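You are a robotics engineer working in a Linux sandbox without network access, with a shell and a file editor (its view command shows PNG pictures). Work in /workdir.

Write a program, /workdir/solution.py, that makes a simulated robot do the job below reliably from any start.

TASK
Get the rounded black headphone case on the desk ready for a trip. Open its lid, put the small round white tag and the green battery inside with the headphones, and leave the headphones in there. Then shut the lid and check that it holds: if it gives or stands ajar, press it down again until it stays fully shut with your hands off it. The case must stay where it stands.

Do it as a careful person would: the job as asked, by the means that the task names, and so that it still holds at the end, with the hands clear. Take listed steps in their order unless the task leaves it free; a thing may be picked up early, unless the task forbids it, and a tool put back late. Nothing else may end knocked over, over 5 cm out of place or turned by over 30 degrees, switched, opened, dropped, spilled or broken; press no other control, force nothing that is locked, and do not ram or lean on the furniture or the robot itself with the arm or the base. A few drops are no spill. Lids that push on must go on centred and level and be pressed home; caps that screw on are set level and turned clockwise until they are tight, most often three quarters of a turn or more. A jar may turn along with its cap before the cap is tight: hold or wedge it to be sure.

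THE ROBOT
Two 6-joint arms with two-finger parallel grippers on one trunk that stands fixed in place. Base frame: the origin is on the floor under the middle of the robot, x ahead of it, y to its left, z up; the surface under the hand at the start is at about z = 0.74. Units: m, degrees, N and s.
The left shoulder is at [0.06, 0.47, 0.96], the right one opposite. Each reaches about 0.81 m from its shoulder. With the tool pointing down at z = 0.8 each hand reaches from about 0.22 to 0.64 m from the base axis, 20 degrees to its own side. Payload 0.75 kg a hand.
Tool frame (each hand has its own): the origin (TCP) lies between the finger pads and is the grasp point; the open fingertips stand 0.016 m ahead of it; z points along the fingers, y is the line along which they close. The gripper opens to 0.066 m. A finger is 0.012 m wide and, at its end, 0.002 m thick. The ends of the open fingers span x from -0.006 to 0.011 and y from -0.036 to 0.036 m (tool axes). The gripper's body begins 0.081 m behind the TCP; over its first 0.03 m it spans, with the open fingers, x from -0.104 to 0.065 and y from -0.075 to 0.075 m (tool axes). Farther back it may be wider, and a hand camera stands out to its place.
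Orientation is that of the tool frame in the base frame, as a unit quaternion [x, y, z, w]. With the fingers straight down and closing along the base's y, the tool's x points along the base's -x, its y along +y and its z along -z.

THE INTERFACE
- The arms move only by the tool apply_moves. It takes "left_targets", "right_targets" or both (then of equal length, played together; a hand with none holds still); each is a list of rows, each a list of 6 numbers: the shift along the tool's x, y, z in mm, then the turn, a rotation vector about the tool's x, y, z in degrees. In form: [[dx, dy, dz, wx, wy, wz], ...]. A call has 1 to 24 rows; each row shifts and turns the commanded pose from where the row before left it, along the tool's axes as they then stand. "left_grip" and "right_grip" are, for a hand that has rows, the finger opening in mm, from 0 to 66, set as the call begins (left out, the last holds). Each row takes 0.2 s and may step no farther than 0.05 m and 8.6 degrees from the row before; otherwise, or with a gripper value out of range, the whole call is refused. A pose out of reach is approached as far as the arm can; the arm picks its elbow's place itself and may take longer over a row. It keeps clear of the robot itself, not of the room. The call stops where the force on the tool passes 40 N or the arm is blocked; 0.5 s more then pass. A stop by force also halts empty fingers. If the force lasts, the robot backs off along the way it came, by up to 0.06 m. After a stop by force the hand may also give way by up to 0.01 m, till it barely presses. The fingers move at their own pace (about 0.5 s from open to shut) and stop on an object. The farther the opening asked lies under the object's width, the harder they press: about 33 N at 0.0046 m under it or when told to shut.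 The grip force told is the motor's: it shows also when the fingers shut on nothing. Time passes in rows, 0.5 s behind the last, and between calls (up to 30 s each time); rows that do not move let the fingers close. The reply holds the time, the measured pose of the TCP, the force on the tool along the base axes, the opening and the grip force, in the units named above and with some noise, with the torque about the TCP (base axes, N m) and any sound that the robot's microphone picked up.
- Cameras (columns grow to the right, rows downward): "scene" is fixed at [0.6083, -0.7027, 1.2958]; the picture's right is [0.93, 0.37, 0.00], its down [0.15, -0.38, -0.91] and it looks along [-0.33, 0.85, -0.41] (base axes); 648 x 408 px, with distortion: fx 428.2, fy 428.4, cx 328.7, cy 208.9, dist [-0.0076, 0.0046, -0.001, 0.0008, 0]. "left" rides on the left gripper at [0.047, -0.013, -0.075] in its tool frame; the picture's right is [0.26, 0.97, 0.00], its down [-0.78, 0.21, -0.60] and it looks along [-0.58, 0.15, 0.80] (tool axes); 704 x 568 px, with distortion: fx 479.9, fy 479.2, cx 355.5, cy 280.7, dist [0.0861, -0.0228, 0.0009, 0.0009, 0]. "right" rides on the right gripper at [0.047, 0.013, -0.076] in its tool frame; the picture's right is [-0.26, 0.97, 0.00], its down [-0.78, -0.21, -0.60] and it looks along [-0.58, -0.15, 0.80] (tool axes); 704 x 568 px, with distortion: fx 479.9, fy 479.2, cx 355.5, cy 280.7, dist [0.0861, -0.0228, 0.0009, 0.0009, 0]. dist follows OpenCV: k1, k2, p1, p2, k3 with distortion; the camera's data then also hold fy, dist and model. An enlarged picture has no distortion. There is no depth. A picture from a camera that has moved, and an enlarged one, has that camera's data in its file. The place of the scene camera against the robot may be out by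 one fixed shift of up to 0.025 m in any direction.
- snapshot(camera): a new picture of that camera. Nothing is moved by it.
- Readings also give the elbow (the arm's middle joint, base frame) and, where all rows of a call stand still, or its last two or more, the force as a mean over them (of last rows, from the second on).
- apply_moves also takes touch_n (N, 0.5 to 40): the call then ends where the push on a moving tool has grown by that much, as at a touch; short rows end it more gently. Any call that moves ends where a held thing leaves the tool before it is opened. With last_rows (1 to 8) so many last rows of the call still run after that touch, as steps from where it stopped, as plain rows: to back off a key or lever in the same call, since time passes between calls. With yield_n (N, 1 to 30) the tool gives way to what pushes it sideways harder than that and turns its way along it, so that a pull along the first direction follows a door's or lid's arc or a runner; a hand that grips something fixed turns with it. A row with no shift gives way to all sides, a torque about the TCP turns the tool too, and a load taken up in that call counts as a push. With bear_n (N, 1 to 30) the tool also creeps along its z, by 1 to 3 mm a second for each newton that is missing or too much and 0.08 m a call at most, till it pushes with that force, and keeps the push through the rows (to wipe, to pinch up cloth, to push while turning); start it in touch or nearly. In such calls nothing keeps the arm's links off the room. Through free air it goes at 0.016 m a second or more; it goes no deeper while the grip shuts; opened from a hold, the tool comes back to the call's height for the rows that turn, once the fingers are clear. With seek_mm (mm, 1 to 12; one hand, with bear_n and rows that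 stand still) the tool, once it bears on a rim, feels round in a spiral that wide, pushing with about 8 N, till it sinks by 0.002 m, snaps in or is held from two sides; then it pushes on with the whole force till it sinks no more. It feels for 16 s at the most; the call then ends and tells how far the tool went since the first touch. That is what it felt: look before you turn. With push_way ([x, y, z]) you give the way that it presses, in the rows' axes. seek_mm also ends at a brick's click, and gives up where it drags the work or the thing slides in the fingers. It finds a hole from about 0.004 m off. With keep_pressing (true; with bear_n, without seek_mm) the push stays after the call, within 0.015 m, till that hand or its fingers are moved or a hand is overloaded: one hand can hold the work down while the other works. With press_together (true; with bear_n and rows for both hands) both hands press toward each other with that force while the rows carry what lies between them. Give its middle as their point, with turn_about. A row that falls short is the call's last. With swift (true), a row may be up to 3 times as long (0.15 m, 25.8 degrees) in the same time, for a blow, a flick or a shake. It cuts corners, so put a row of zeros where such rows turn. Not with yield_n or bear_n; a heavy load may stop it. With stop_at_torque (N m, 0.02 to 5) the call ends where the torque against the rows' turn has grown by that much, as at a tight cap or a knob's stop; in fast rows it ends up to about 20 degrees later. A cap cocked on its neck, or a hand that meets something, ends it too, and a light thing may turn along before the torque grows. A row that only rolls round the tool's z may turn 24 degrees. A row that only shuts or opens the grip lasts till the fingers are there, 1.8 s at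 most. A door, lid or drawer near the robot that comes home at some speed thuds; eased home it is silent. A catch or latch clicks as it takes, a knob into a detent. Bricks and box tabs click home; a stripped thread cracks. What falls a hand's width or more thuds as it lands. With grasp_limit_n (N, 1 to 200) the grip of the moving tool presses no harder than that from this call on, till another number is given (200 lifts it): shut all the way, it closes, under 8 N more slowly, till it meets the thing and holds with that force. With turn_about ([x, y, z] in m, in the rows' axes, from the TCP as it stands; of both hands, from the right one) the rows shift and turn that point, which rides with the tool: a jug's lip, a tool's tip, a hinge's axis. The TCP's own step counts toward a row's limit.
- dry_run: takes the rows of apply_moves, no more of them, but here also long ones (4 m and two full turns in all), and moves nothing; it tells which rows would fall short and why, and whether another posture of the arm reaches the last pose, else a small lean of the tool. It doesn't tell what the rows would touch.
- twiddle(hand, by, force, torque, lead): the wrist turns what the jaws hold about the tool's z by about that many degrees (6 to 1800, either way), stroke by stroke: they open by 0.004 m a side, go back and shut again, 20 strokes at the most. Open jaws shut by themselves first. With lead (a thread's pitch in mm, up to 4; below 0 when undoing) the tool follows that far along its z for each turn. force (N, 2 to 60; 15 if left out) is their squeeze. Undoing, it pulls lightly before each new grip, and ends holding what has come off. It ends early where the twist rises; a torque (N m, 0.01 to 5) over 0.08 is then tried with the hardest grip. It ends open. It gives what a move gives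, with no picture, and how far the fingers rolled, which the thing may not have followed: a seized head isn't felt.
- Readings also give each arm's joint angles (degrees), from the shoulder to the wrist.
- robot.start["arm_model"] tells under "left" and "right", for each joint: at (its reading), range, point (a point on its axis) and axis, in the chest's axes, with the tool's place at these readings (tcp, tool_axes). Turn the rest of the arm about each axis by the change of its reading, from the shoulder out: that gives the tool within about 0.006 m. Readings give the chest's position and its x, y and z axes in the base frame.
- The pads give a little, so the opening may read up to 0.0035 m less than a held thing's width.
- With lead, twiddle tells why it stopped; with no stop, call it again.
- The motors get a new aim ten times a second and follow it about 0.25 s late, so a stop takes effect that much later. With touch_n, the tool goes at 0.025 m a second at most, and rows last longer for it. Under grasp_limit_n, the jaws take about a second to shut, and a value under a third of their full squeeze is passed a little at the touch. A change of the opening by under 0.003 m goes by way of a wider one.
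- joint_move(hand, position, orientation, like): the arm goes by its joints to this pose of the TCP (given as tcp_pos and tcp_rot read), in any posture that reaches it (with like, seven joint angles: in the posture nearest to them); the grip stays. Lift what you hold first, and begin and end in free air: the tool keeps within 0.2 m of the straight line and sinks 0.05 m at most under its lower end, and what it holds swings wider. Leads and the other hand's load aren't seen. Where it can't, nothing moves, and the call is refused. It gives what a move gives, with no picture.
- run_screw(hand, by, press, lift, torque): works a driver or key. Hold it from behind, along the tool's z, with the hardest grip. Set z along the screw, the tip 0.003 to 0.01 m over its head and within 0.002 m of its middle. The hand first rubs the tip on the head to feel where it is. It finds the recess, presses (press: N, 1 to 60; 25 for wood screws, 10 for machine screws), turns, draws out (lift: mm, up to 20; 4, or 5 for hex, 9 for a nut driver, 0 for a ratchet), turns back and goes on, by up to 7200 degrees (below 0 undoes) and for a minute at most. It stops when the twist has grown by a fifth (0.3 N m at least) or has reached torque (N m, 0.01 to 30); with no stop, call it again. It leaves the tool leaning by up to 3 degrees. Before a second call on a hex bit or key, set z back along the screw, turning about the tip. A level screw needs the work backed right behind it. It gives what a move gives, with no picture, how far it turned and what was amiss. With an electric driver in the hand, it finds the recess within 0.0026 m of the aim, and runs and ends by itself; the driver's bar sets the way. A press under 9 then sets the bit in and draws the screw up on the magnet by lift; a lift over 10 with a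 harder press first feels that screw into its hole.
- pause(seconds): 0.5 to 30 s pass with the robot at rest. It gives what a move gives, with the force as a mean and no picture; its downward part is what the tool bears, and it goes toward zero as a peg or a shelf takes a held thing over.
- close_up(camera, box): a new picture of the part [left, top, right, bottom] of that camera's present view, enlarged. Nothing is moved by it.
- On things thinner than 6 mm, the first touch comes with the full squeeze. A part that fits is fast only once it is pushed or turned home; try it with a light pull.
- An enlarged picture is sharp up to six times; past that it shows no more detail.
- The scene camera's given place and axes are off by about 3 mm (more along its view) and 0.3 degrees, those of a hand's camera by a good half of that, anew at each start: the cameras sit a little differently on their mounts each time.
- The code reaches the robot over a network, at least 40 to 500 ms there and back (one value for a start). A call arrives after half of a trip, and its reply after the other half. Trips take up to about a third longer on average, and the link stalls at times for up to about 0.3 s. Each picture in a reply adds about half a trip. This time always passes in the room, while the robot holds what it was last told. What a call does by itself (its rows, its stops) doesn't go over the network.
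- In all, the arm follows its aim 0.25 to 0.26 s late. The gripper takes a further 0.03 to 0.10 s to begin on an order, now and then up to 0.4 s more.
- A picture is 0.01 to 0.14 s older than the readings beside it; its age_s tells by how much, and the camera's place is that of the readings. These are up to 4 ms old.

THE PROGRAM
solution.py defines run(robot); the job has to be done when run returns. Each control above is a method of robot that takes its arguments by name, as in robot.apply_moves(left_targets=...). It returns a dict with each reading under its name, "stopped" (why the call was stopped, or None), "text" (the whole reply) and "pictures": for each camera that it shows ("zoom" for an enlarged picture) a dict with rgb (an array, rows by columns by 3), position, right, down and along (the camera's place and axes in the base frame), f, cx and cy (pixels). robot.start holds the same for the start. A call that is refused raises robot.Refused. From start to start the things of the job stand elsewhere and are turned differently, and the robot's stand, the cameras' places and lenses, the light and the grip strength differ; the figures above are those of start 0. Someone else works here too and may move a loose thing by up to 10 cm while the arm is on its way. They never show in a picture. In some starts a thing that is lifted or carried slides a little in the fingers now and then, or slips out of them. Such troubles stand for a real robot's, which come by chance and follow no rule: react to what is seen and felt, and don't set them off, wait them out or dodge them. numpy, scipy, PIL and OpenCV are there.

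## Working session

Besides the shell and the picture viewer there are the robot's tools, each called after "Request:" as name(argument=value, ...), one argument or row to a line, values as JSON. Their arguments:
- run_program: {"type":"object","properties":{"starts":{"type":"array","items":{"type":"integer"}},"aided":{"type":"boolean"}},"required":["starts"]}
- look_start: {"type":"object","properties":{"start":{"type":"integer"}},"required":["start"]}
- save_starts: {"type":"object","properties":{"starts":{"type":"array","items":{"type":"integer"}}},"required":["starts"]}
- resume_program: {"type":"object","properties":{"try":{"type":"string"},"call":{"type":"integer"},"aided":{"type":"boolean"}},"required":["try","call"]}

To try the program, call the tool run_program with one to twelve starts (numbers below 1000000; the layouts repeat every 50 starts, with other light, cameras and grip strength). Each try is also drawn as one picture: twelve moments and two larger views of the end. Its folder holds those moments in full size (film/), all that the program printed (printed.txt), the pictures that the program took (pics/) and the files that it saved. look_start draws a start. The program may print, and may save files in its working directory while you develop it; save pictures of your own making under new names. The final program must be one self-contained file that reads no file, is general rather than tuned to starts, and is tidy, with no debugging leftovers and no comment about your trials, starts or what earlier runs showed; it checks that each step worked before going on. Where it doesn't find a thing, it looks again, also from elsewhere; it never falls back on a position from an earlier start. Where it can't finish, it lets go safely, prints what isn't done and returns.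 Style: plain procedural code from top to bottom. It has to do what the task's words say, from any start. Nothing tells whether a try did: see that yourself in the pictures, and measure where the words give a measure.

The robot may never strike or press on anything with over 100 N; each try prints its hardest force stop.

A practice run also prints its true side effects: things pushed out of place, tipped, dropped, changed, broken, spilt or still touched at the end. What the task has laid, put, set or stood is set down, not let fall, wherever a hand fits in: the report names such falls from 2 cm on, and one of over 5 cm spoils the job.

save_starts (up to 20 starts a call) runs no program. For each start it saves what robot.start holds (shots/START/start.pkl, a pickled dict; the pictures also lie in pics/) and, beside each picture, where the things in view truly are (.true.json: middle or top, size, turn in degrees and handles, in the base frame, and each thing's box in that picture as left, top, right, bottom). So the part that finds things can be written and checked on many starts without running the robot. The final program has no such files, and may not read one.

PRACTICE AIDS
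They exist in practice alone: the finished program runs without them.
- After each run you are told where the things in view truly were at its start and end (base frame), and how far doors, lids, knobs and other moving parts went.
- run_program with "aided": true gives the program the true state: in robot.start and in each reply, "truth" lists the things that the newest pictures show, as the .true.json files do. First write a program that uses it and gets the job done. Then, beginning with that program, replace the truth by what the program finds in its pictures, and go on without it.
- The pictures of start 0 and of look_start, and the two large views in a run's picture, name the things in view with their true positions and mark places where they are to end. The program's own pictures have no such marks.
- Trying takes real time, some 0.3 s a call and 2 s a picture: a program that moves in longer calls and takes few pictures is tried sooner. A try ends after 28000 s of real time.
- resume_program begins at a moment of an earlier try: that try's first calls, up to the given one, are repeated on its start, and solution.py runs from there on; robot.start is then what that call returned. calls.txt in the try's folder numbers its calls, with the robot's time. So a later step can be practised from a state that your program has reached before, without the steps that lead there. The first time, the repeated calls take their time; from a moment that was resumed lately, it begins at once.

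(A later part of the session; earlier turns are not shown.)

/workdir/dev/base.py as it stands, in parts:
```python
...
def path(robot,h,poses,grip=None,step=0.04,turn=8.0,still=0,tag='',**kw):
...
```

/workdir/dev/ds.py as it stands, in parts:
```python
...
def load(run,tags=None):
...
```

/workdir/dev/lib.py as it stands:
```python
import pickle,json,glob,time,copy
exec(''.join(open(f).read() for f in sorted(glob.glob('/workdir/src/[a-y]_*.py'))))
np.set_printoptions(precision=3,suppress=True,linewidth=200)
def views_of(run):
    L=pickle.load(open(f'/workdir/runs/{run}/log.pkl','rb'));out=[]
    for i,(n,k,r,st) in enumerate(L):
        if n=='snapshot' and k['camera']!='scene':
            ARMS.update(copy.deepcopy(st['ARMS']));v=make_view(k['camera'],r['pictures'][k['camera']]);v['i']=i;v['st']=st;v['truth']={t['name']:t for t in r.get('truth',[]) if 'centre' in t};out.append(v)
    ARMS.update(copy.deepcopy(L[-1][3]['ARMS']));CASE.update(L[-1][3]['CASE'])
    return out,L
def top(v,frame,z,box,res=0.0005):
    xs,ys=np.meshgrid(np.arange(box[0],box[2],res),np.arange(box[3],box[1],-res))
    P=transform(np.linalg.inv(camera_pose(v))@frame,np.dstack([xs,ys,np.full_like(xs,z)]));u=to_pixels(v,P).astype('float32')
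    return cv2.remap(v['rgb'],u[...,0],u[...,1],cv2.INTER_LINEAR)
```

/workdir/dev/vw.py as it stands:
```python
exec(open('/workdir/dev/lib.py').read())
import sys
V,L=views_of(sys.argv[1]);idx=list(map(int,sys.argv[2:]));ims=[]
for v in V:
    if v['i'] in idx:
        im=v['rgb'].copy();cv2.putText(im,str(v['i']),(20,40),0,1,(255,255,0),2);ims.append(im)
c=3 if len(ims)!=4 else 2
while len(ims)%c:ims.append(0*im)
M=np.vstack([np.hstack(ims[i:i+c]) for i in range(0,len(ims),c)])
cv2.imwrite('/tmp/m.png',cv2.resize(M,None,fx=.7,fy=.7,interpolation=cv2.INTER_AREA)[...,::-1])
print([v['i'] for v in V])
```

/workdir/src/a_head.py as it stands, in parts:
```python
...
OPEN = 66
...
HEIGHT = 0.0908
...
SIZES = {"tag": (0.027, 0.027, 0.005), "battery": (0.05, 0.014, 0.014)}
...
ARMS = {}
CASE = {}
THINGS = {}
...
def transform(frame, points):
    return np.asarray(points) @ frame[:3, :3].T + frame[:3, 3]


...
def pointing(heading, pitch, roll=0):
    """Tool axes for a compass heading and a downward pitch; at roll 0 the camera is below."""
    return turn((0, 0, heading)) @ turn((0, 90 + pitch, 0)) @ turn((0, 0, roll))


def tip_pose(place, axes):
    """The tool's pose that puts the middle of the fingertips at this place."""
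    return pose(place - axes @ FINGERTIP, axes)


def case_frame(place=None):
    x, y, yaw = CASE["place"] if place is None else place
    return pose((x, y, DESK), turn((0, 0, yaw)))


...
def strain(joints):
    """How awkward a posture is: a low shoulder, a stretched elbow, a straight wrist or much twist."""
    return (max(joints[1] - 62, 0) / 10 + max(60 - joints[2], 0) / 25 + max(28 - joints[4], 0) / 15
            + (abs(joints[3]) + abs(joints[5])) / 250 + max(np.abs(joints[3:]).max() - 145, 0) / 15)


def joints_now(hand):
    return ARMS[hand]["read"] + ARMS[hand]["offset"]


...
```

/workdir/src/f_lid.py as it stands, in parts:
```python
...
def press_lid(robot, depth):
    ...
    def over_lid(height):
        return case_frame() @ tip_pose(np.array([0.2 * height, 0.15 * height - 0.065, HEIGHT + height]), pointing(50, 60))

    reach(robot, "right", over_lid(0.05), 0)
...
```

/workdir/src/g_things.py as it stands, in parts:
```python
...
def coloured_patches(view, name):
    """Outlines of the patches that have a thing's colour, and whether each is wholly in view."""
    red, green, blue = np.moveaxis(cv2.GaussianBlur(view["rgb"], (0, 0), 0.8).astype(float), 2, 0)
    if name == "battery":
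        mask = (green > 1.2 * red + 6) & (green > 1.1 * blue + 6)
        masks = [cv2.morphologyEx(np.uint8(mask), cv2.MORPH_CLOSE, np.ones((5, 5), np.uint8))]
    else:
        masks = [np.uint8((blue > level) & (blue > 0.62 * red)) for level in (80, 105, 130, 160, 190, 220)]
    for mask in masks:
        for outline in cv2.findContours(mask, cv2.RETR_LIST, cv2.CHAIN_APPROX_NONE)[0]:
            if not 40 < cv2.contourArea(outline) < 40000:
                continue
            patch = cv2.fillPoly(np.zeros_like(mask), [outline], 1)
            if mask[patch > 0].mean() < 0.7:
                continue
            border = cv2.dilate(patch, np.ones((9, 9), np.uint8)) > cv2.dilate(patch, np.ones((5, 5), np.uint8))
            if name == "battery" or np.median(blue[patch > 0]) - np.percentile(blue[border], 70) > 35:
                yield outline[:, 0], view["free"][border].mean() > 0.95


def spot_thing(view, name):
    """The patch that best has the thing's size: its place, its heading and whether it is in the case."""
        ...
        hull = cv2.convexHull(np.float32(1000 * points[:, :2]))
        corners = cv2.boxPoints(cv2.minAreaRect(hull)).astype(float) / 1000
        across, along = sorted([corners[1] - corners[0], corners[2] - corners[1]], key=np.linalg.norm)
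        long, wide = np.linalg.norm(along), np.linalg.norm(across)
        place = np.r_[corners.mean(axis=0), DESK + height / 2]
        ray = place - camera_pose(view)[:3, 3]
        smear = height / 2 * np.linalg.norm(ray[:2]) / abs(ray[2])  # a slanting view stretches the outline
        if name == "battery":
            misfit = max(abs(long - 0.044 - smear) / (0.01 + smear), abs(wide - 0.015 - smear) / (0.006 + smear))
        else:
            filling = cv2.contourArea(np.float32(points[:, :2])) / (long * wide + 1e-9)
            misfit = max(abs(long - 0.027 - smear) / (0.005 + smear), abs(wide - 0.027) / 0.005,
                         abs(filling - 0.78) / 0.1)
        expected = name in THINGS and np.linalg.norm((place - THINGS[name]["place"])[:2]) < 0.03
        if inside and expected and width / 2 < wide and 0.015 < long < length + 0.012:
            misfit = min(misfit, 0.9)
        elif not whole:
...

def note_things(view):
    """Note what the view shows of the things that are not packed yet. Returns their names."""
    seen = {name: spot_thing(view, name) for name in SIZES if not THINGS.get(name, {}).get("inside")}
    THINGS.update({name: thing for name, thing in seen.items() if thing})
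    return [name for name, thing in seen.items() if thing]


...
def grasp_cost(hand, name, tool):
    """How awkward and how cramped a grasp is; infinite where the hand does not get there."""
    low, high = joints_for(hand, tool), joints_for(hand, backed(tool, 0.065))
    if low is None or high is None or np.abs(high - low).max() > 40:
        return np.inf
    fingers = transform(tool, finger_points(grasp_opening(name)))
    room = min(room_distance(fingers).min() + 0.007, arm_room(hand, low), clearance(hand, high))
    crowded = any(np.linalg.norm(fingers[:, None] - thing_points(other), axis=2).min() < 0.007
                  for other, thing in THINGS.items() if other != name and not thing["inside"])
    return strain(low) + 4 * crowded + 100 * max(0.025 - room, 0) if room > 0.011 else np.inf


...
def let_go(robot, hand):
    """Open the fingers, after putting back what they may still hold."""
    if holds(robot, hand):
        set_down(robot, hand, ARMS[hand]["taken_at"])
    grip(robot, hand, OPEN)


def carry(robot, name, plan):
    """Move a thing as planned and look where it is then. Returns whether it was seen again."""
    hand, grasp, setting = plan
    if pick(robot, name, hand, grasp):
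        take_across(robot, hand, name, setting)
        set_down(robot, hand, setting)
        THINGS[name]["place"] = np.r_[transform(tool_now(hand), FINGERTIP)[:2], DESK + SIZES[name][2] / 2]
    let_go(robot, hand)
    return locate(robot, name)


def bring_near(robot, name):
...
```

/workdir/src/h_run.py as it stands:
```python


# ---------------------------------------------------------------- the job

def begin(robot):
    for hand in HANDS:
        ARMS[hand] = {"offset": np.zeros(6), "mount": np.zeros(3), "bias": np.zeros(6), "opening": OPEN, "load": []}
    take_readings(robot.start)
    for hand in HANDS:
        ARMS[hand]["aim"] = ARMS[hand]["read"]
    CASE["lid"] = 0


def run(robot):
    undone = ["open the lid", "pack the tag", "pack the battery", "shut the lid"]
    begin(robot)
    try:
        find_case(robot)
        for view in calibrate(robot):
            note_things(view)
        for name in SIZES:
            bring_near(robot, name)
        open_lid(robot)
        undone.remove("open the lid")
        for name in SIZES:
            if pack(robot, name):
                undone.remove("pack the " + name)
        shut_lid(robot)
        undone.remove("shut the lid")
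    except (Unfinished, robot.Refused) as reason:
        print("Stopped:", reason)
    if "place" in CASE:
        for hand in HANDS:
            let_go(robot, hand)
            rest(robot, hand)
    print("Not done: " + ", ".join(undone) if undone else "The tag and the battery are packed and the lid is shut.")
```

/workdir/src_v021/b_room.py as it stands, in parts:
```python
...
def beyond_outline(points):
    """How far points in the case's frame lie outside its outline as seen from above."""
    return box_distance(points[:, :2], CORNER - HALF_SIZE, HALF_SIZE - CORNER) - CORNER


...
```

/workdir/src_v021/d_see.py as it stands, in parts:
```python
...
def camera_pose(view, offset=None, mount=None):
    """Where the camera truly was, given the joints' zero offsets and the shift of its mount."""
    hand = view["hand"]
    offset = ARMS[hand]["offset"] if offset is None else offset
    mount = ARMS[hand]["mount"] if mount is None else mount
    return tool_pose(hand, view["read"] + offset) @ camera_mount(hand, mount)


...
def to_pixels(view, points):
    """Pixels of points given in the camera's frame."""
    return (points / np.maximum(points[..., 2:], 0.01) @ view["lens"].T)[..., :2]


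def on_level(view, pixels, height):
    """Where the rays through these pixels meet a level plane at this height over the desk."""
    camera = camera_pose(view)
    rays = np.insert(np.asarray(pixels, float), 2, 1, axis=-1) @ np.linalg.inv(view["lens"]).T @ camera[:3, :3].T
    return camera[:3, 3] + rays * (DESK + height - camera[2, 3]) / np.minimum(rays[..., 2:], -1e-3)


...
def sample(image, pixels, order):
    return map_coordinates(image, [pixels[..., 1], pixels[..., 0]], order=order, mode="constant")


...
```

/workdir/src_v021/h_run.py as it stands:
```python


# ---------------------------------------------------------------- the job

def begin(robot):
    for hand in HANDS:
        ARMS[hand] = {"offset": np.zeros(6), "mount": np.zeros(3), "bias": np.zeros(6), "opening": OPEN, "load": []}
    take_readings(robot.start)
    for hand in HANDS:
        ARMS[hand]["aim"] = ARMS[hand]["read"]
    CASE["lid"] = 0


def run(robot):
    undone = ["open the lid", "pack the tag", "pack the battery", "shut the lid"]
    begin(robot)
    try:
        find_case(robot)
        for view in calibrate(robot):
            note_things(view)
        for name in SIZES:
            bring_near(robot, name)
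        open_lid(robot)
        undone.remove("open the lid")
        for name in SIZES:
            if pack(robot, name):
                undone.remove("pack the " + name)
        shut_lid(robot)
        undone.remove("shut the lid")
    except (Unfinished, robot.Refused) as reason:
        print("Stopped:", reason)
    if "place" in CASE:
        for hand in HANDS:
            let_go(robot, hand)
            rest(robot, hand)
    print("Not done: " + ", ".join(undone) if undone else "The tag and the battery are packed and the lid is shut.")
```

```bash
cd /workdir/dev; cat > t19.py <<'E'
exec(open('/workdir/dev/lib.py').read())
import sys
V,L=views_of(sys.argv[1]);a,b=int(sys.argv[2]),int(sys.argv[3])
for v in V:
    if a<=v['i']<=b:
        st=v['st'];ARMS.update(copy.deepcopy(st['ARMS']));CASE.update(st['CASE']);THINGS.clear();THINGS.update(copy.deepcopy(st['THINGS']))
        s=spot_thing(v,'battery');t=[t for n,t in v['truth'].items() if 'batt' in n]
        print(v['i'],v['hand'],st['stack'][-4:-2],'known',THINGS.get('battery'),'\n    seen',s,'true',t and (t[0]['centre'],t[0].get('yaw')), joints_now(v['hand']))
E
python3 t19.py 025_start53 132 200; python3 vw.py 025_start53 132 142 146 154 164 168
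```

```text
132 left ['g', 'locate'] known {'place': array([ 0.282, -0.087,  0.747]), 'heading': np.float64(43.500727823393014), 'inside': False} 
    seen None true ([0.289, -0.082, 0.747], -47.0) [ 40.053  47.704  34.323  22.512 100.229  44.868]
139 left ['pick', 'g'] known {'place': array([ 0.282, -0.087,  0.747]), 'heading': np.float64(43.500727823393014), 'inside': False} 
    seen {'place': array([ 0.284, -0.089,  0.747]), 'heading': np.float64(43.05963449713944), 'inside': np.False_} true ([0.289, -0.082, 0.747], -47.0) [ 58.053  45.604  70.623  27.312  52.529 -91.232]
147 left ['pick', 'g'] known {'place': array([ 0.284, -0.089,  0.747]), 'heading': np.float64(43.05963449713944), 'inside': np.False_} 
    seen None true ([0.289, -0.082, 0.747], -47.0) [ 60.953  53.304  64.323  26.912  50.229 -89.532]
154 right ['g', 'locate'] known {'place': array([ 0.284, -0.089,  0.747]), 'heading': np.float64(43.05963449713944), 'inside': np.False_} 
    seen {'place': array([ 0.285, -0.083,  0.747]), 'heading': np.float64(43.770039552376595), 'inside': np.False_} true ([0.289, -0.082, 0.747], -47.0) [57.81  13.809 91.288 21.659 76.572 54.363]
161 left ['pick', 'g'] known {'place': array([ 0.285, -0.083,  0.747]), 'heading': np.float64(43.770039552376595), 'inside': np.False_} 
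    seen {'place': array([ 0.283, -0.09 ,  0.747]), 'heading': np.float64(42.95830253952581), 'inside': np.False_} true ([0.289, -0.082, 0.747], -47.0) [ 57.653  45.104  71.623  27.412  52.129 -91.532]
169 left ['pick', 'g'] known {'place': array([ 0.283, -0.09 ,  0.747]), 'heading': np.float64(42.95830253952581), 'inside': np.False_} 
    seen None true ([0.289, -0.082, 0.747], -47.0) [ 60.953  53.404  64.323  26.612  50.229 -89.132]
176 right ['g', 'locate'] known {'place': array([ 0.283, -0.09 ,  0.747]), 'heading': np.float64(42.95830253952581), 'inside': np.False_} 
    seen {'place': array([ 0.285, -0.083,  0.747]), 'heading': np.float64(43.28330880754167), 'inside': np.False_} true ([0.289, -0.082, 0.747], -47.0) [58.01  13.809 91.588 21.459 76.372 54.263]
187 left ['pick', 'g'] known {'place': array([ 0.285, -0.083,  0.747]), 'heading': np.float64(43.28330880754167), 'inside': np.False_} 
    seen None true ([0.289, -0.082, 0.747], -47.0) [ 57.553  45.404  71.223  27.412  52.729 -91.932]
194 right ['g', 'locate'] known {'place': array([ 0.285, -0.083,  0.747]), 'heading': np.float64(43.28330880754167), 'inside': np.False_} 
    seen {'place': array([ 0.285, -0.083,  0.747]), 'heading': np.float64(43.215304498557614), 'inside': np.False_} true ([0.289, -0.082, 0.747], -47.0) [58.11  15.209 89.688 21.759 76.972 54.663]
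[4, 7, 10, 13, 16, 20, 23, 26, 29, 32, 38, 45, 66, 71, 88, 101, 108, 116, 132, 139, 147, 154, 161, 169, 176, 187, 194, 203, 207, 214, 222, 226, 233, 242, 250, 257, 265, 272, 283, 290, 301, 308, 319, 326, 334, 340, 347, 358, 365, 369, 386, 400, 407]
```

```bash
cd /workdir/dev; python3 vw.py 025_start53 139 147 154 161 169 187 >/dev/null
```

```text
(no output)
```

View /tmp/m.png

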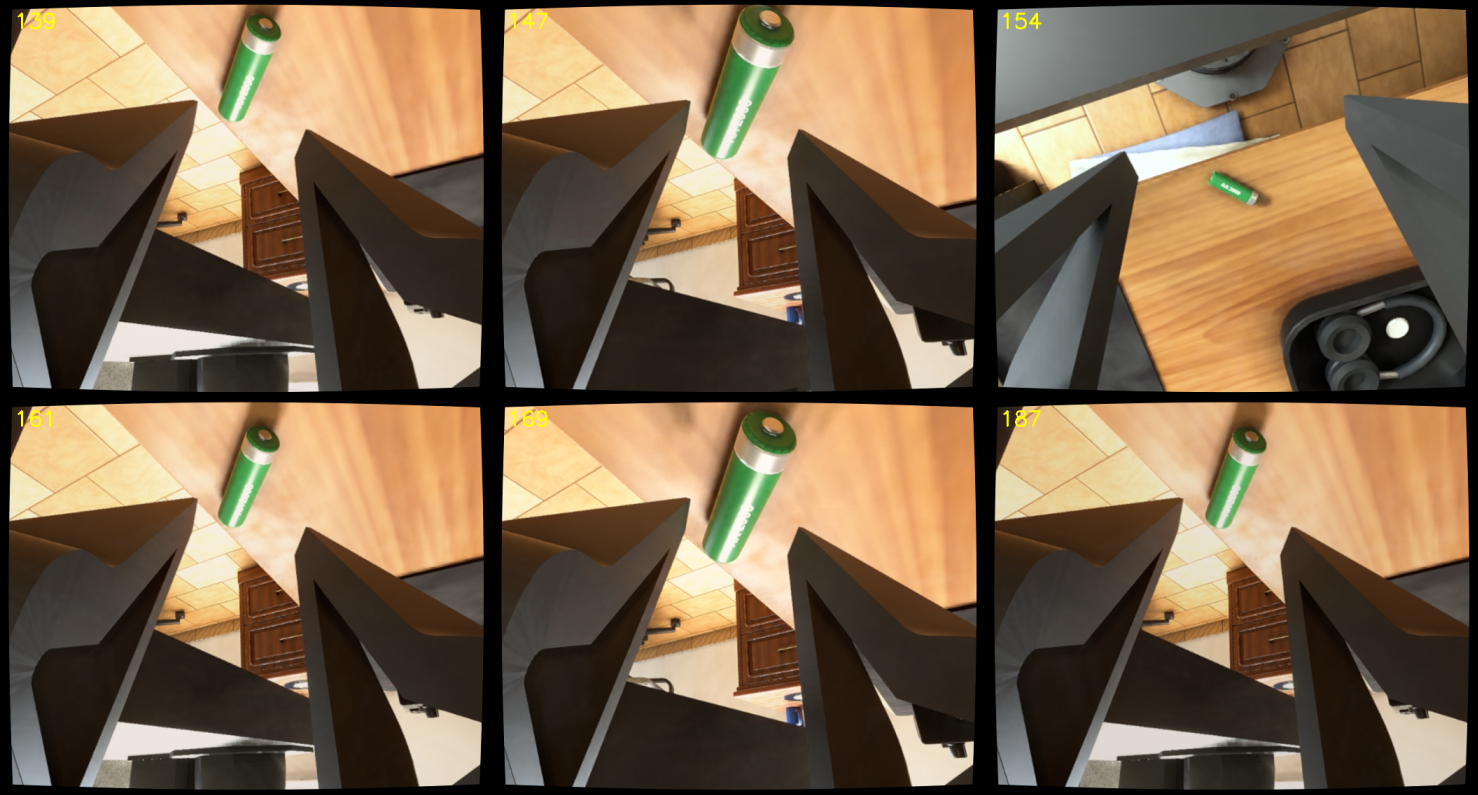

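```bash
cd /workdir/dev; cat > t20.py <<'E'
# all views with truth: patches near the true battery, their measures
exec(open('/workdir/dev/lib.py').read())
import sys,os
rows=[]
runs=sorted(d for d in os.listdir('/workdir/runs') if os.path.exists(f'/workdir/runs/{d}/log.pkl') and d[:3]>='012')
def work(run):
    rows=[]
    try: V,L=views_of(run)
    except Exception as e: return rows
    last=L[-1][3]['ARMS']
    for v in V:
        st=v['st'];t=[t for n,t in v['truth'].items() if 'batt' in n]
        if not t or 'place' not in st['CASE']: continue
        ARMS.update(copy.deepcopy(last));CASE.update(st['CASE'])
        c=np.array(t[0]['centre']);yaw=t[0]['yaw']+90
        if c[2]<0.7: continue
        cam=camera_pose(v);ax=np.array([np.cos(np.radians(yaw)),np.sin(np.radians(yaw)),0])
        px=to_pixels(v,transform(np.linalg.inv(cam),[c-0.025*ax,c,c+0.025*ax]))
        vis=(sample(v['free'],px,0)>0).all()
        ins=beyond_outline(transform(np.linalg.inv(case_frame()),[c]))[0]<0
        rows.append(dict(run=run,i=v['i'],stack=st['stack'],c=c,yaw=yaw,cam=cam,px=px,vis=vis,ins=ins,lens=v['lens'],
                 patches=[(o,w) for o,w in coloured_patches(v,'battery')]))
    return rows
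from multiprocessing import Pool
with Pool(6) as p: rows=sum(p.map(work,runs),[])
pickle.dump(rows,open('/tmp/bat.pkl','wb'));print(len(runs),len(rows))
E
nproc; time python3 t20.py
```

```text
2
58 1279
real	0m25.294s
user	0m39.606s
sys	0m7.775s
```

```bash
cd /workdir/dev; cat > t21.py <<'E'
exec(open('/workdir/dev/lib.py').read())
import sys
V,L=views_of('025_start53')
ims=[]
for v in V:
    if v['i'] in (139,147,161,169,187,203):
        st=v['st'];ARMS.update(copy.deepcopy(st['ARMS']));CASE.update(st['CASE'])
        im=v['rgb'].copy()
        for o,w in coloured_patches(v,'battery'):
            P=on_level(v,o,0.007);r=cv2.minAreaRect(np.float32(1000*P[:,:2]));ray=P.mean(0)-camera_pose(v)[:3,3]
            print(v['i'],w,np.round(r[1],1),'smear',(7*np.linalg.norm(ray[:2])/abs(ray[2])).round(1),cv2.contourArea(o))
            cv2.polylines(im,[o],True,(255,0,255),1)
        ims.append(im[:280,220:480])
cv2.imwrite('/tmp/m.png',np.hstack(ims)[...,::-1])
E
python3 t21.py
```

```text
139 True [45.4 13.5] smear 6.8 3185.5
139 True [ 4.7 13.9] smear 5.2 332.5
147 True [45.6  4.3] smear 7.8 1778.5
147 True [47.4  7.3] smear 7.5 3893.0
147 True [ 5.  14.2] smear 5.2 1012.0
161 True [45.7 13.5] smear 7.1 2752.0
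161 True [ 6.9 13.9] smear 5.4 436.5
169 True [45.5  4.2] smear 8.1 1697.5
169 True [47.8  7.2] smear 7.7 3709.5
169 True [ 5.3 14.6] smear 5.4 1062.5
187 True [43.2  4.2] smear 7.2 837.0
187 True [45.2  7.4] smear 7.0 1844.0
187 True [ 6.1 13.9] smear 5.5 412.0
203 True [45.7 13.6] smear 7.0 2744.0
203 True [ 6.7 13.9] smear 5.4 430.0
```

View /tmp/m.png

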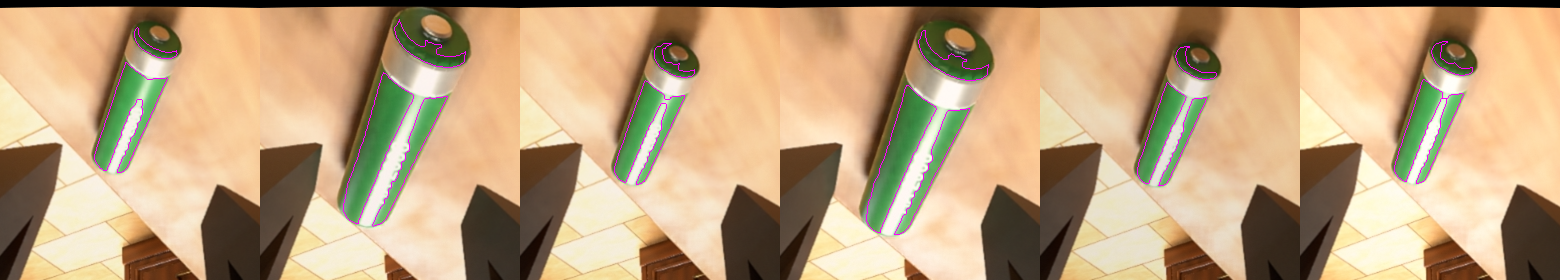

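```bash
cd /workdir/dev; cat > t22.py <<'E'
src=''.join(open(f).read() for f in sorted(__import__('glob').glob('/workdir/src/[a-y]_*.py')))
exec(open('/workdir/dev/lib.py').read())
import sys,os
runs=sorted(d for d in os.listdir('/workdir/runs') if os.path.exists(f'/workdir/runs/{d}/log.pkl') and d[:3]>='012')
g=open('/workdir/src/g_things.py').read();g=g[:g.index('def note_things')]
old='masks = [cv2.morphologyEx(np.uint8(mask), cv2.MORPH_CLOSE, np.ones((5, 5), np.uint8))]'
def variant(ks,L=0.044):
    s=g.replace(old,f'masks = [cv2.morphologyEx(np.uint8(mask), cv2.MORPH_CLOSE, np.ones((k, k), np.uint8)) for k in {ks}]').replace('0.044',str(L))
    return s
VAR=[variant((5,)),variant((5,25)),variant((35,),0.048),variant((5,35),0.048),variant((5,45),0.05)]
def work(run):
    rows=[]
    try: V,L=views_of(run)
    except Exception as e: return rows
    last=L[-1][3]['ARMS']
    for v in V:
        st=v['st'];t=[t for n,t in v['truth'].items() if 'batt' in n]
        if 'place' not in st['CASE']: continue
        ARMS.update(copy.deepcopy(last));CASE.update(st['CASE']);THINGS.clear();THINGS.update(copy.deepcopy(st['THINGS']))
        row=dict(run=run,i=v['i'],stack=st['stack'],c=None,vis=False,res=[])
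        if t:
            c=np.array(t[0]['centre']);yaw=t[0]['yaw']+90
            cam=camera_pose(v);ax=np.array([np.cos(np.radians(yaw)),np.sin(np.radians(yaw)),0])
            px=to_pixels(v,transform(np.linalg.inv(cam),[c-0.027*ax,c,c+0.027*ax]))
            row.update(c=c,yaw=yaw,ax=ax,vis=(sample(v['free'],px,0)>0).all(),ins=beyond_outline(transform(np.linalg.inv(case_frame()),[c]))[0]<0)
        for s in VAR:
            exec(s,globals());row['res'].append(spot_thing(v,'battery'))
        rows.append(row)
    return rows
from multiprocessing import Pool
with Pool(2) as p: rows=sum(p.map(work,runs),[])
pickle.dump(rows,open('/tmp/bat.pkl','wb'));print(len(runs),len(rows))
E
cat > t23.py <<'E'
import pickle,numpy as np
R=pickle.load(open('/tmp/bat.pkl','rb'))
for k in range(len(R[0]['res'])):
    print('variant',k)
    for nm,sel in (('pick',lambda r:'follow_thing' in r['stack'] or 'pick' in r['stack']),('other',lambda r:'pick' not in r['stack'] and not r.get('ins')),('inside',lambda r:r.get('ins') and 'locate' in r['stack'])):
        S=[r for r in R if r['c'] is not None and r['vis'] and sel(r)]
        E=np.array([[ (r['res'][k]['place']-r['c'])@r['ax']*1e3, np.cross(r['ax'],r['res'][k]['place']-r['c'])[2]*1e3,(r['res'][k]['heading']-r['yaw']+90)%180-90] for r in S if r['res'][k]])
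        print('  ',nm,len(S),'seen',len(E),'rms',np.sqrt((E**2).mean(0)).round(1),'max',np.abs(E).max(0).round(1),[(r['run'][:3]+'_'+r['run'][9:],r['i']) for r in S if not r['res'][k]][:8] if nm!='other' else '')
    print('   false',[(r['run'],r['i']) for r in R if r['res'][k] and r['c'] is not None and np.linalg.norm((r['res'][k]['place']-r['c'])[:2])>0.025][:10])
E
time python3 t22.py; python3 t23.py
```

```text
multiprocessing.pool.RemoteTraceback: 
"""
Traceback (most recent call last):
  File "/workdir/dev/t22.py", line 19, in work
    ARMS.update(copy.deepcopy(last));CASE.update(st['CASE']);THINGS.clear();THINGS.update(copy.deepcopy(st['THINGS']))
                                                                                                        ~~^^^^^^^^^^
KeyError: 'THINGS'
"""

The above exception was the direct cause of the following exception:

Traceback (most recent call last):
  File "/workdir/dev/t22.py", line 31, in <module>
    with Pool(2) as p: rows=sum(p.map(work,runs),[])
                                ~~~~~^^^^^^^^^^^
KeyError: 'THINGS'

real	1m19.540s
user	2m13.415s
sys	0m6.292s
Traceback (most recent call last):
  File "/workdir/dev/t23.py", line 3, in <module>
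    for k in range(len(R[0]['res'])):
                       ~~~~^^^^^^^
KeyError: 'res'
```

```bash
cd /workdir/dev; sed -i "s/st\['THINGS'\]/st.get('THINGS',{})/" t22.py; time python3 t22.py; python3 t23.py
```

```text
58 1344
variant 0
   pick 119 seen 108 rms [6.6 4.6 0.7] max [15.5 10.5  2.4] [('021_5', 101), ('021_6', 78), ('025_53', 147), ('025_53', 169), ('025_53', 187), ('025_53', 250), ('025_53', 265), ('025_53', 283)]
   other 184 seen 148 rms [6.7 4.5 1.3] max [15.8 13.3  6.9] 
   inside 39 seen 39 rms [6.1 4.2 6. ] max [14.9  8.5 36. ] []
   false []
variant 1
   pick 119 seen 117 rms [5.  4.4 0.8] max [12.1 10.4  2.4] [('021_5', 101), ('021_6', 78)]
   other 184 seen 148 rms [5.4 4.5 1.3] max [13.2 13.3  6.9] 
   inside 39 seen 39 rms [6.1 4.2 6. ] max [14.9  8.5 36. ] []
   false []
variant 2
   pick 119 seen 117 rms [3.9 4.4 0.9] max [10.6 10.4  2.8] [('021_5', 101), ('021_6', 78)]
   other 184 seen 142 rms [5.2 4.4 1.3] max [12.4 13.3  6.9] 
   inside 39 seen 39 rms [4.9 4.3 6. ] max [11.5  8.5 36. ] []
   false []
variant 3
   pick 119 seen 117 rms [3.9 4.4 0.9] max [10.6 10.4  2.8] [('021_5', 101), ('021_6', 78)]
   other 184 seen 148 rms [5.2 4.5 1.3] max [12.4 13.3  6.9] 
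   inside 39 seen 39 rms [5.3 4.3 6. ] max [11.5  8.5 36. ] []
   false []
variant 4
   pick 119 seen 117 rms [3.9 4.6 0.9] max [10.6 14.3  3.1] [('021_5', 101), ('021_6', 78)]
   other 184 seen 148 rms [5.3 4.5 1.3] max [14.7 13.3  6.9] 
   inside 39 seen 39 rms [4.9 4.3 6. ] max [11.5  8.5 36. ] []
   false []
real	1m37.221s
user	2m56.098s
sys	0m8.470s
```

```bash
cd /workdir; python3 - <<'E'
p='src/g_things.py';s=open(p).read()
s=s.replace('''        masks = [cv2.morphologyEx(np.uint8(mask), cv2.MORPH_CLOSE, np.ones((5, 5), np.uint8))]
''','''        masks = [cv2.morphologyEx(np.uint8(mask), cv2.MORPH_CLOSE, np.ones((gap, gap), np.uint8))
                 for gap in (5, 35)]  # highlights and lettering break up the green
''').replace('0.044 - smear','0.048 - smear')
open(p,'w').write(s)
E
cd dev; cat > t24.py <<'E'
exec(open('/workdir/dev/lib.py').read())
import sys,os
runs=sorted(d for d in os.listdir('/workdir/runs') if os.path.exists(f'/workdir/runs/{d}/log.pkl') and d[:3]>=sys.argv[1])
def work(run):
    rows=[]
    try: V,L=views_of(run)
    except Exception as e: return rows
    last=L[-1][3]['ARMS']
    for v in V:
      for name,key in (('tag','tag'),('battery','batt')):
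        st=v['st'];t=[t for n,t in v['truth'].items() if key in n]
        if 'place' not in st['CASE']: continue
        ARMS.update(copy.deepcopy(last));CASE.update(st['CASE']);THINGS.clear();THINGS.update(copy.deepcopy(st.get('THINGS',{})))
        row=dict(run=run,i=v['i'],name=name,stack=st['stack'],c=None,vis=False,res=spot_thing(v,name))
        if t:
            c=np.array(t[0]['centre']);yaw=t[0].get('yaw',0)+90
            cam=camera_pose(v);ax=np.array([np.cos(np.radians(yaw)),np.sin(np.radians(yaw)),0]);ay=np.cross(ax,(0,0,1));l,w=np.array(SIZES[name][:2])/2+0.003
            px=to_pixels(v,transform(np.linalg.inv(cam),[c-l*ax,c,c+l*ax,c+w*ay,c-w*ay]))
            row.update(c=c,yaw=yaw,ax=ax,vis=(sample(v['free'],px,0)>0).all(),ins=beyond_outline(transform(np.linalg.inv(case_frame()),[c]))[0]<0)
            if row['vis'] and not row['res'] and not row['ins']:
                x,y=np.int32(px[1]);row['crop']=cv2.getRectSubPix(v['rgb'],(150,150),(float(x),float(y)))
        rows.append(row)
    return rows
from multiprocessing import Pool
with Pool(2) as p: R=sum(p.map(work,runs),[])
pickle.dump(R,open('/tmp/things.pkl','wb'))
ims=[]
for name in SIZES:
    for nm,sel in (('pick',lambda r:'pick' in r['stack']),('other',lambda r:'pick' not in r['stack'] and not r.get('ins')),('inside',lambda r:r.get('ins') and 'locate' in r['stack'])):
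        S=[r for r in R if r['name']==name and r['c'] is not None and r['vis'] and sel(r)]
        print(name,nm,len(S),'seen',sum(bool(r['res']) for r in S))
        for r in S:
            if 'crop' in r:
                im=r['crop'].copy();cv2.putText(im,f"{r['run'][1:3]}_{r['run'][9:]} {r['i']} {name[0]}{nm[0]}",(2,14),0,.45,(255,0,255),1);ims.append(im)
    print('   false',[(r['run'],r['i']) for r in R if r['name']==name and r['res'] and (r['c'] is not None and np.linalg.norm((r['res']['place']-r['c'])[:2])>0.025)][:10])
    print('   untrue',[(r['run'],r['i']) for r in R if r['name']==name and r['res'] and r['c'] is None][:20])
ims=ims[:80]
while len(ims)%10:ims.append(0*ims[0])
cv2.imwrite('/tmp/m.png',np.vstack([np.hstack(ims[i:i+10]) for i in range(0,len(ims),10)])[...,::-1])
E
time python3 t24.py 014
```

```text
tag pick 0 seen 0
tag other 0 seen 0
tag inside 0 seen 0
   false []
   untrue [('016_start3', 7), ('016_start3', 10), ('016_start3', 13), ('016_start3', 39), ('016_start3', 42), ('016_start3', 45), ('016_start3', 71), ('016_start3', 74), ('016_start3', 77), ('017_start0', 36), ('017_start0', 86), ('017_start0', 94), ('017_start0', 113), ('017_start0', 136), ('017_start0', 139), ('017_start0', 176), ('017_start0', 180), ('018_start1', 4), ('018_start1', 13), ('018_start1', 16)]
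battery pick 117 seen 115
battery other 172 seen 144
battery inside 39 seen 39
   false []
   untrue []
real	2m28.657s
user	4m16.837s
sys	0m6.452s
```

View /tmp/m.png

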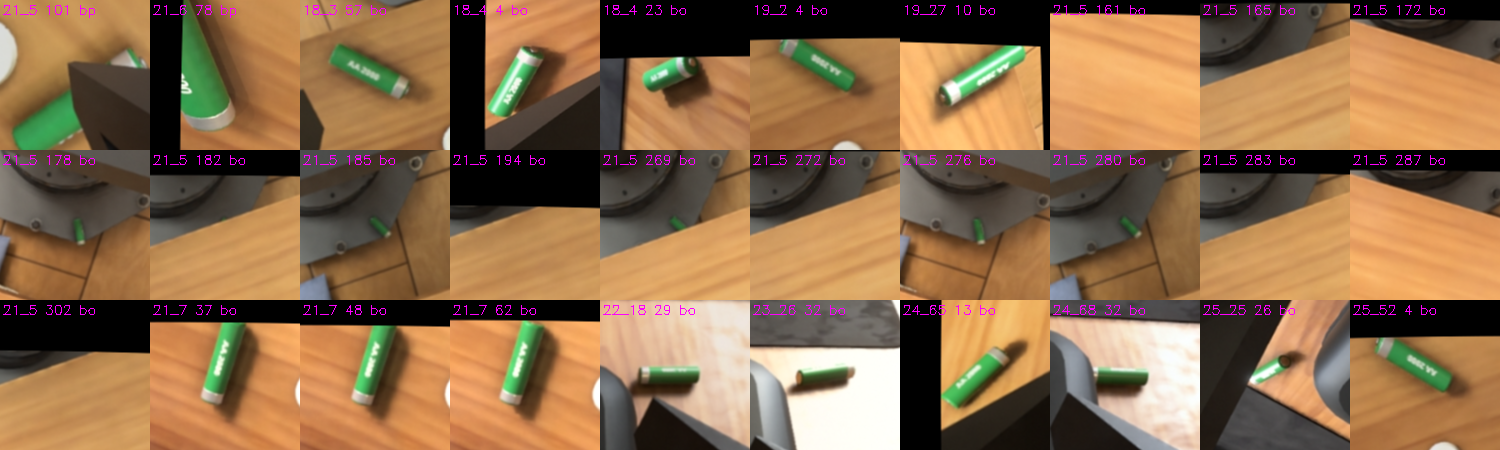

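```bash
cd /workdir/dev; python3 - <<'E'
exec(open('/workdir/dev/lib.py').read())
V,L=views_of('025_start53');print({n for v in V for n in v['truth']})
E
```

```text
{'travel headphones', 'mouse wheel', 'drum power switch', 'interface line knob', 'laptop space bar', 'rechargeable battery', 'monitor stand', 'left mouse button', 'mouse pad', 'drum stop button', 'laptop', 'headphone case', 'drum mute button', 'drum reverb knob', 'kick fader', 'drum voice button', 'laptop power key', 'right mouse button', 'drum volume knob', 'curved monitor', 'headphone case lid', 'amplifier signal lead', 'audio interface', 'kick pan knob', 'laptop trackpad', 'phantom power switch', 'laptop enter key', 'interface lead', 'computer mouse', 'laptop lid', 'plastic token', 'interface output knob', 'interface gain knob'}
```

```bash
cd /workdir/dev; sed -i "s/(('tag','tag'),('battery','batt'))/(('tag','token'),)/" t24.py; time python3 t24.py 017
```

```text
tag pick 158 seen 134
tag other 269 seen 244
tag inside 137 seen 108
   false [('023_start20', 136), ('025_start54', 142), ('025_start69', 132)]
   untrue []
battery pick 0 seen 0
battery other 0 seen 0
battery inside 0 seen 0
   false []
   untrue []
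real	2m1.329s
user	3m43.051s
sys	0m4.618s
```

View /tmp/m.png

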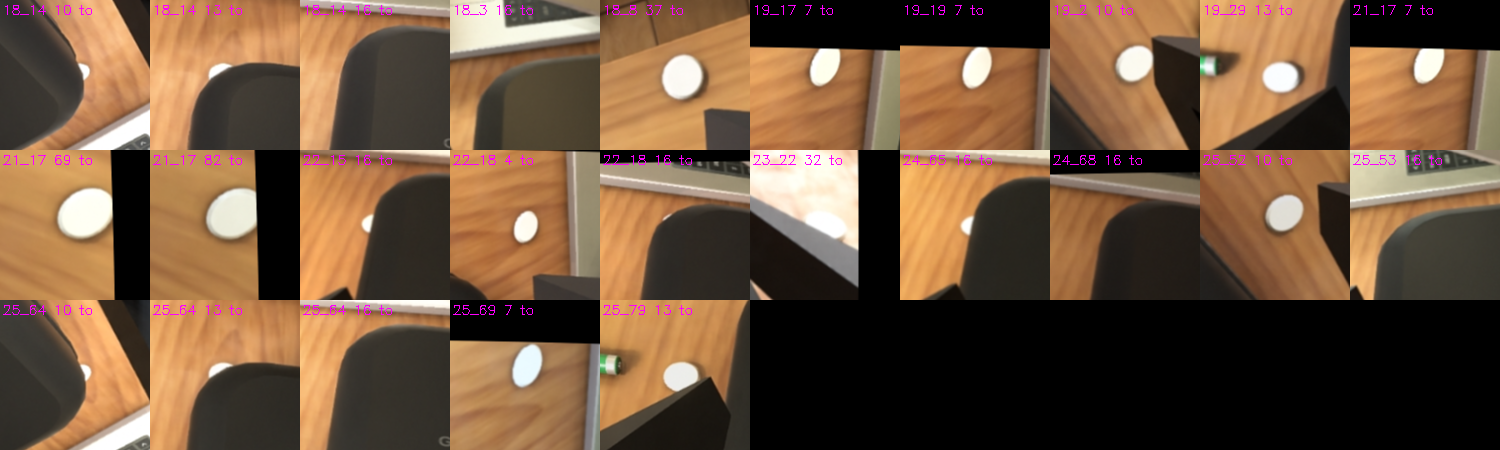

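```bash
cd /workdir/dev; cat > t25.py <<'E'
exec(open('/workdir/dev/lib.py').read())
R=pickle.load(open('/tmp/things.pkl','rb'));ims=[]
for r in R:
    if r['res'] and r['c'] is not None and np.linalg.norm((r['res']['place']-r['c'])[:2])>0.025:
        V,L=views_of(r['run']);v=[v for v in V if v['i']==r['i']][0]
        px=to_pixels(v,transform(np.linalg.inv(camera_pose(v)),[r['res']['place']]))[0];im=v['rgb'].copy();cv2.circle(im,tuple(np.int32(px)),30,(255,0,255),2);ims.append(im);print(r['run'],r['res'],r['c'],r['stack'][-4:])
cv2.imwrite('/tmp/m.png',cv2.resize(np.hstack(ims),None,fx=.7,fy=.7)[...,::-1])
print([(r['run'],r['i'],r['stack'][-4:-2]) for r in R if r['c'] is not None and r['vis'] and r['ins'] and not r['res'] and 'locate' in r['stack']])
E
python3 t25.py
```

```text
023_start20 {'place': array([0.572, 0.001, 0.742]), 'heading': np.float64(-48.480470381998664), 'inside': np.True_} [ 0.509 -0.062  0.746] ['g', 'locate', 'view_from', 'take_view']
025_start54 {'place': array([ 0.28 , -0.339,  0.742]), 'heading': np.float64(53.98730703105122), 'inside': np.False_} [0.575 0.032 0.746] ['pick', 'g', 'follow_thing', 'take_view']
025_start69 {'place': array([0.293, 0.046, 0.742]), 'heading': np.float64(-89.04557653821975), 'inside': np.False_} [ 0.563 -0.007  0.746] ['pick', 'g', 'follow_thing', 'take_view']
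[('018_start14', 162, ['g', 'locate']), ('018_start3', 160, ['g', 'locate']), ('018_start8', 126, ['g', 'locate']), ('019_start19', 165, ['g', 'locate']), ('019_start2', 140, ['g', 'locate']), ('019_start27', 138, ['g', 'locate']), ('019_start29', 131, ['g', 'locate']), ('021_start0', 139, ['g', 'locate']), ('021_start17', 152, ['g', 'locate']), ('021_start6', 139, ['g', 'locate']), ('021_start7', 123, ['g', 'locate']), ('021_start9', 149, ['g', 'locate']), ('022_start11', 157, ['g', 'locate']), ('022_start13', 140, ['g', 'locate']), ('022_start15', 168, ['g', 'locate']), ('022_start16', 148, ['g', 'locate']), ('022_start18', 166, ['g', 'locate']), ('023_start21', 163, ['g', 'locate']), ('023_start23', 128, ['g', 'locate']), ('023_start24', 169, ['g', 'locate']), ('023_start26', 183, ['g', 'locate']), ('024_start65', 252, ['g', 'locate']), ('024_start68', 261, ['g', 'locate']), ('025_start25', 139, ['g', 'locate']), ('025_start28', 249, ['g', 'locate']), ('025_start54', 162, ['g', 'locate']), ('025_start64', 156, ['g', 'locate']), ('025_start69', 155, ['g', 'locate']), ('025_start79', 147, ['g', 'locate'])]
```

View /tmp/m.png

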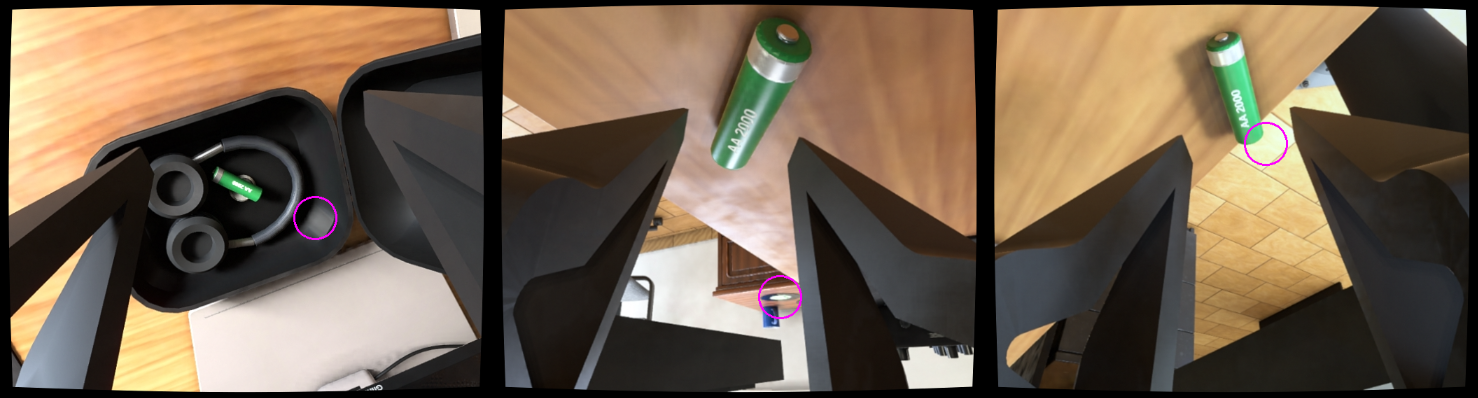

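```bash
cd /workdir/dev; cat > t26.py <<'E'
exec(open('/workdir/dev/lib.py').read())
R=pickle.load(open('/tmp/things.pkl','rb'))
def work(run):
    V,L=views_of(run);out=[]
    for r in R:
        if r['run']==run and r['res'] and r['c'] is not None:
            v=[v for v in V if v['i']==r['i']][0]
            p=r['res']['place']+(0,0,0.012*r['res']['inside'])
            px=to_pixels(v,transform(np.linalg.inv(camera_pose(v)),[p]))[0]
            rgb=np.median(cv2.getRectSubPix(v['rgb'],(7,7),tuple(map(float,px))).reshape(-1,3),axis=0)
            ray=p-camera_pose(v)[:3,3]
            out.append((np.linalg.norm((p-r['c'])[:2])>0.025,bool(r['res']['inside']),*rgb,np.linalg.norm(ray[:2])/abs(ray[2]),*(p[:2]-CASE['place'][:2])*1e3,p[0]*1e3))
    return out
from multiprocessing import Pool
with Pool(2) as p: A=np.array(sum(p.map(work,sorted({r['run'] for r in R})),[]))
print(A[A[:,0]>0])
for ins in (0,1):
    B=A[(A[:,0]==0)&(A[:,1]==ins)];print(ins,len(B));print(np.percentile(B[:,2:],[0,1,5,50,95,100],axis=0).round(2))
E
python3 t26.py
```

```text
[[   1.       1.     125.     127.     127.       0.578   57.284   83.484  571.572]
 [   1.       0.     240.     250.     241.       5.255 -284.034 -360.992  280.377]
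 [   1.       0.     241.     252.     209.       0.843 -265.886   73.787  292.713]]
0 391
[[  98.     90.     80.      0.02 -253.25  -62.65  267.42]
 [ 146.3   140.3   124.2     0.09 -249.98  -57.79  269.28]
 [ 201.5   195.5   176.5     0.19 -229.71  -22.57  316.3 ]
 [ 250.    249.    240.      0.57 -149.36   78.21  375.96]
 [ 255.    255.    255.      1.47  -67.95  209.36  446.59]
 [ 255.    255.    255.      3.31   23.11  218.92  547.99]]
1 136
[[ 45.   113.    57.     0.31 -20.8    4.59 492.74]
 [ 97.7  121.9   93.3    0.32 -18.33   6.03 496.86]
 [173.   174.   162.25   0.37 -12.25  16.08 498.21]
 [238.   234.5  219.5    0.79  -0.54  26.11 524.7 ]
 [255.   255.   253.25   1.94  12.69  40.84 571.81]
 [255.   255.   255.     2.12  15.58  45.   584.18]]
```

```bash
cd /workdir; python3 - <<'E'
p='src/g_things.py';s=open(p).read()
s=s.replace('''            if name == "battery" or np.median(blue[patch > 0]) - np.percentile(blue[border], 70) > 35:
''','''            inner, outer = np.median(blue[patch > 0]), np.percentile(blue[border], 70)
            if name == "battery" or inner - outer > (35 if inner > 160 else inner / 2):
''')
s=s.replace('''    """How awkward and how cramped a grasp is; infinite where the hand does not get there."""''','''    """How awkward, how cramped and how often missed a grasp is; infinite where the hand does not get there."""''')
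s=s.replace('''    return strain(low) + 4 * crowded + 100 * max(0.025 - room, 0) if room > 0.011 else np.inf
''','''    misses = sum(np.allclose(tool[:3, 3], missed[:3, 3], atol=0.02) and np.allclose(tool, missed, atol=0.3)
                 for missed in ARMS[hand]["missed"])
    cost = strain(low) + 4 * crowded + 2 * max(misses - 1, 0) + 100 * max(0.025 - room, 0)
    return cost if room > 0.011 else np.inf
''')
s=s.replace('''DESK + SIZES[name][2] / 2]
    let_go(robot, hand)
''','''DESK + SIZES[name][2] / 2]
    else:
        ARMS[hand]["missed"].append(grasp)
    let_go(robot, hand)
''')
open(p,'w').write(s)
p='src/h_run.py';s=open(p).read()
s=s.replace('''        ARMS[hand] = {"offset": np.zeros(6), "mount": np.zeros(3), "bias": np.zeros(6), "opening": OPEN, "load": []}
''','''        ARMS[hand] = {"offset": np.zeros(6), "mount": np.zeros(3), "bias": np.zeros(6),
                      "opening": OPEN, "load": [], "missed": []}
''')
open(p,'w').write(s)
p='src/f_lid.py';s=open(p).read()
s=s.replace('''        return case_frame() @ tip_pose(np.array([0.2 * height, 0.15 * height - 0.065, HEIGHT + height]), pointing(50, 60))
''','''        place = np.array([0.2 * height, 0.15 * height - 0.065, HEIGHT + height])
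        return case_frame() @ tip_pose(place, pointing(50, 60))
''')
open(p,'w').write(s)
E
cd dev; python3 t24.py 017; cd ..; awk 'length>120{print FILENAME": "FNR": "length}' src/[a-y]_*.py
```

```text
tag pick 158 seen 133
tag other 269 seen 244
tag inside 137 seen 106
   false [('025_start54', 142), ('025_start69', 132)]
   untrue []
battery pick 0 seen 0
battery other 0 seen 0
battery inside 0 seen 0
   false []
   untrue []
```

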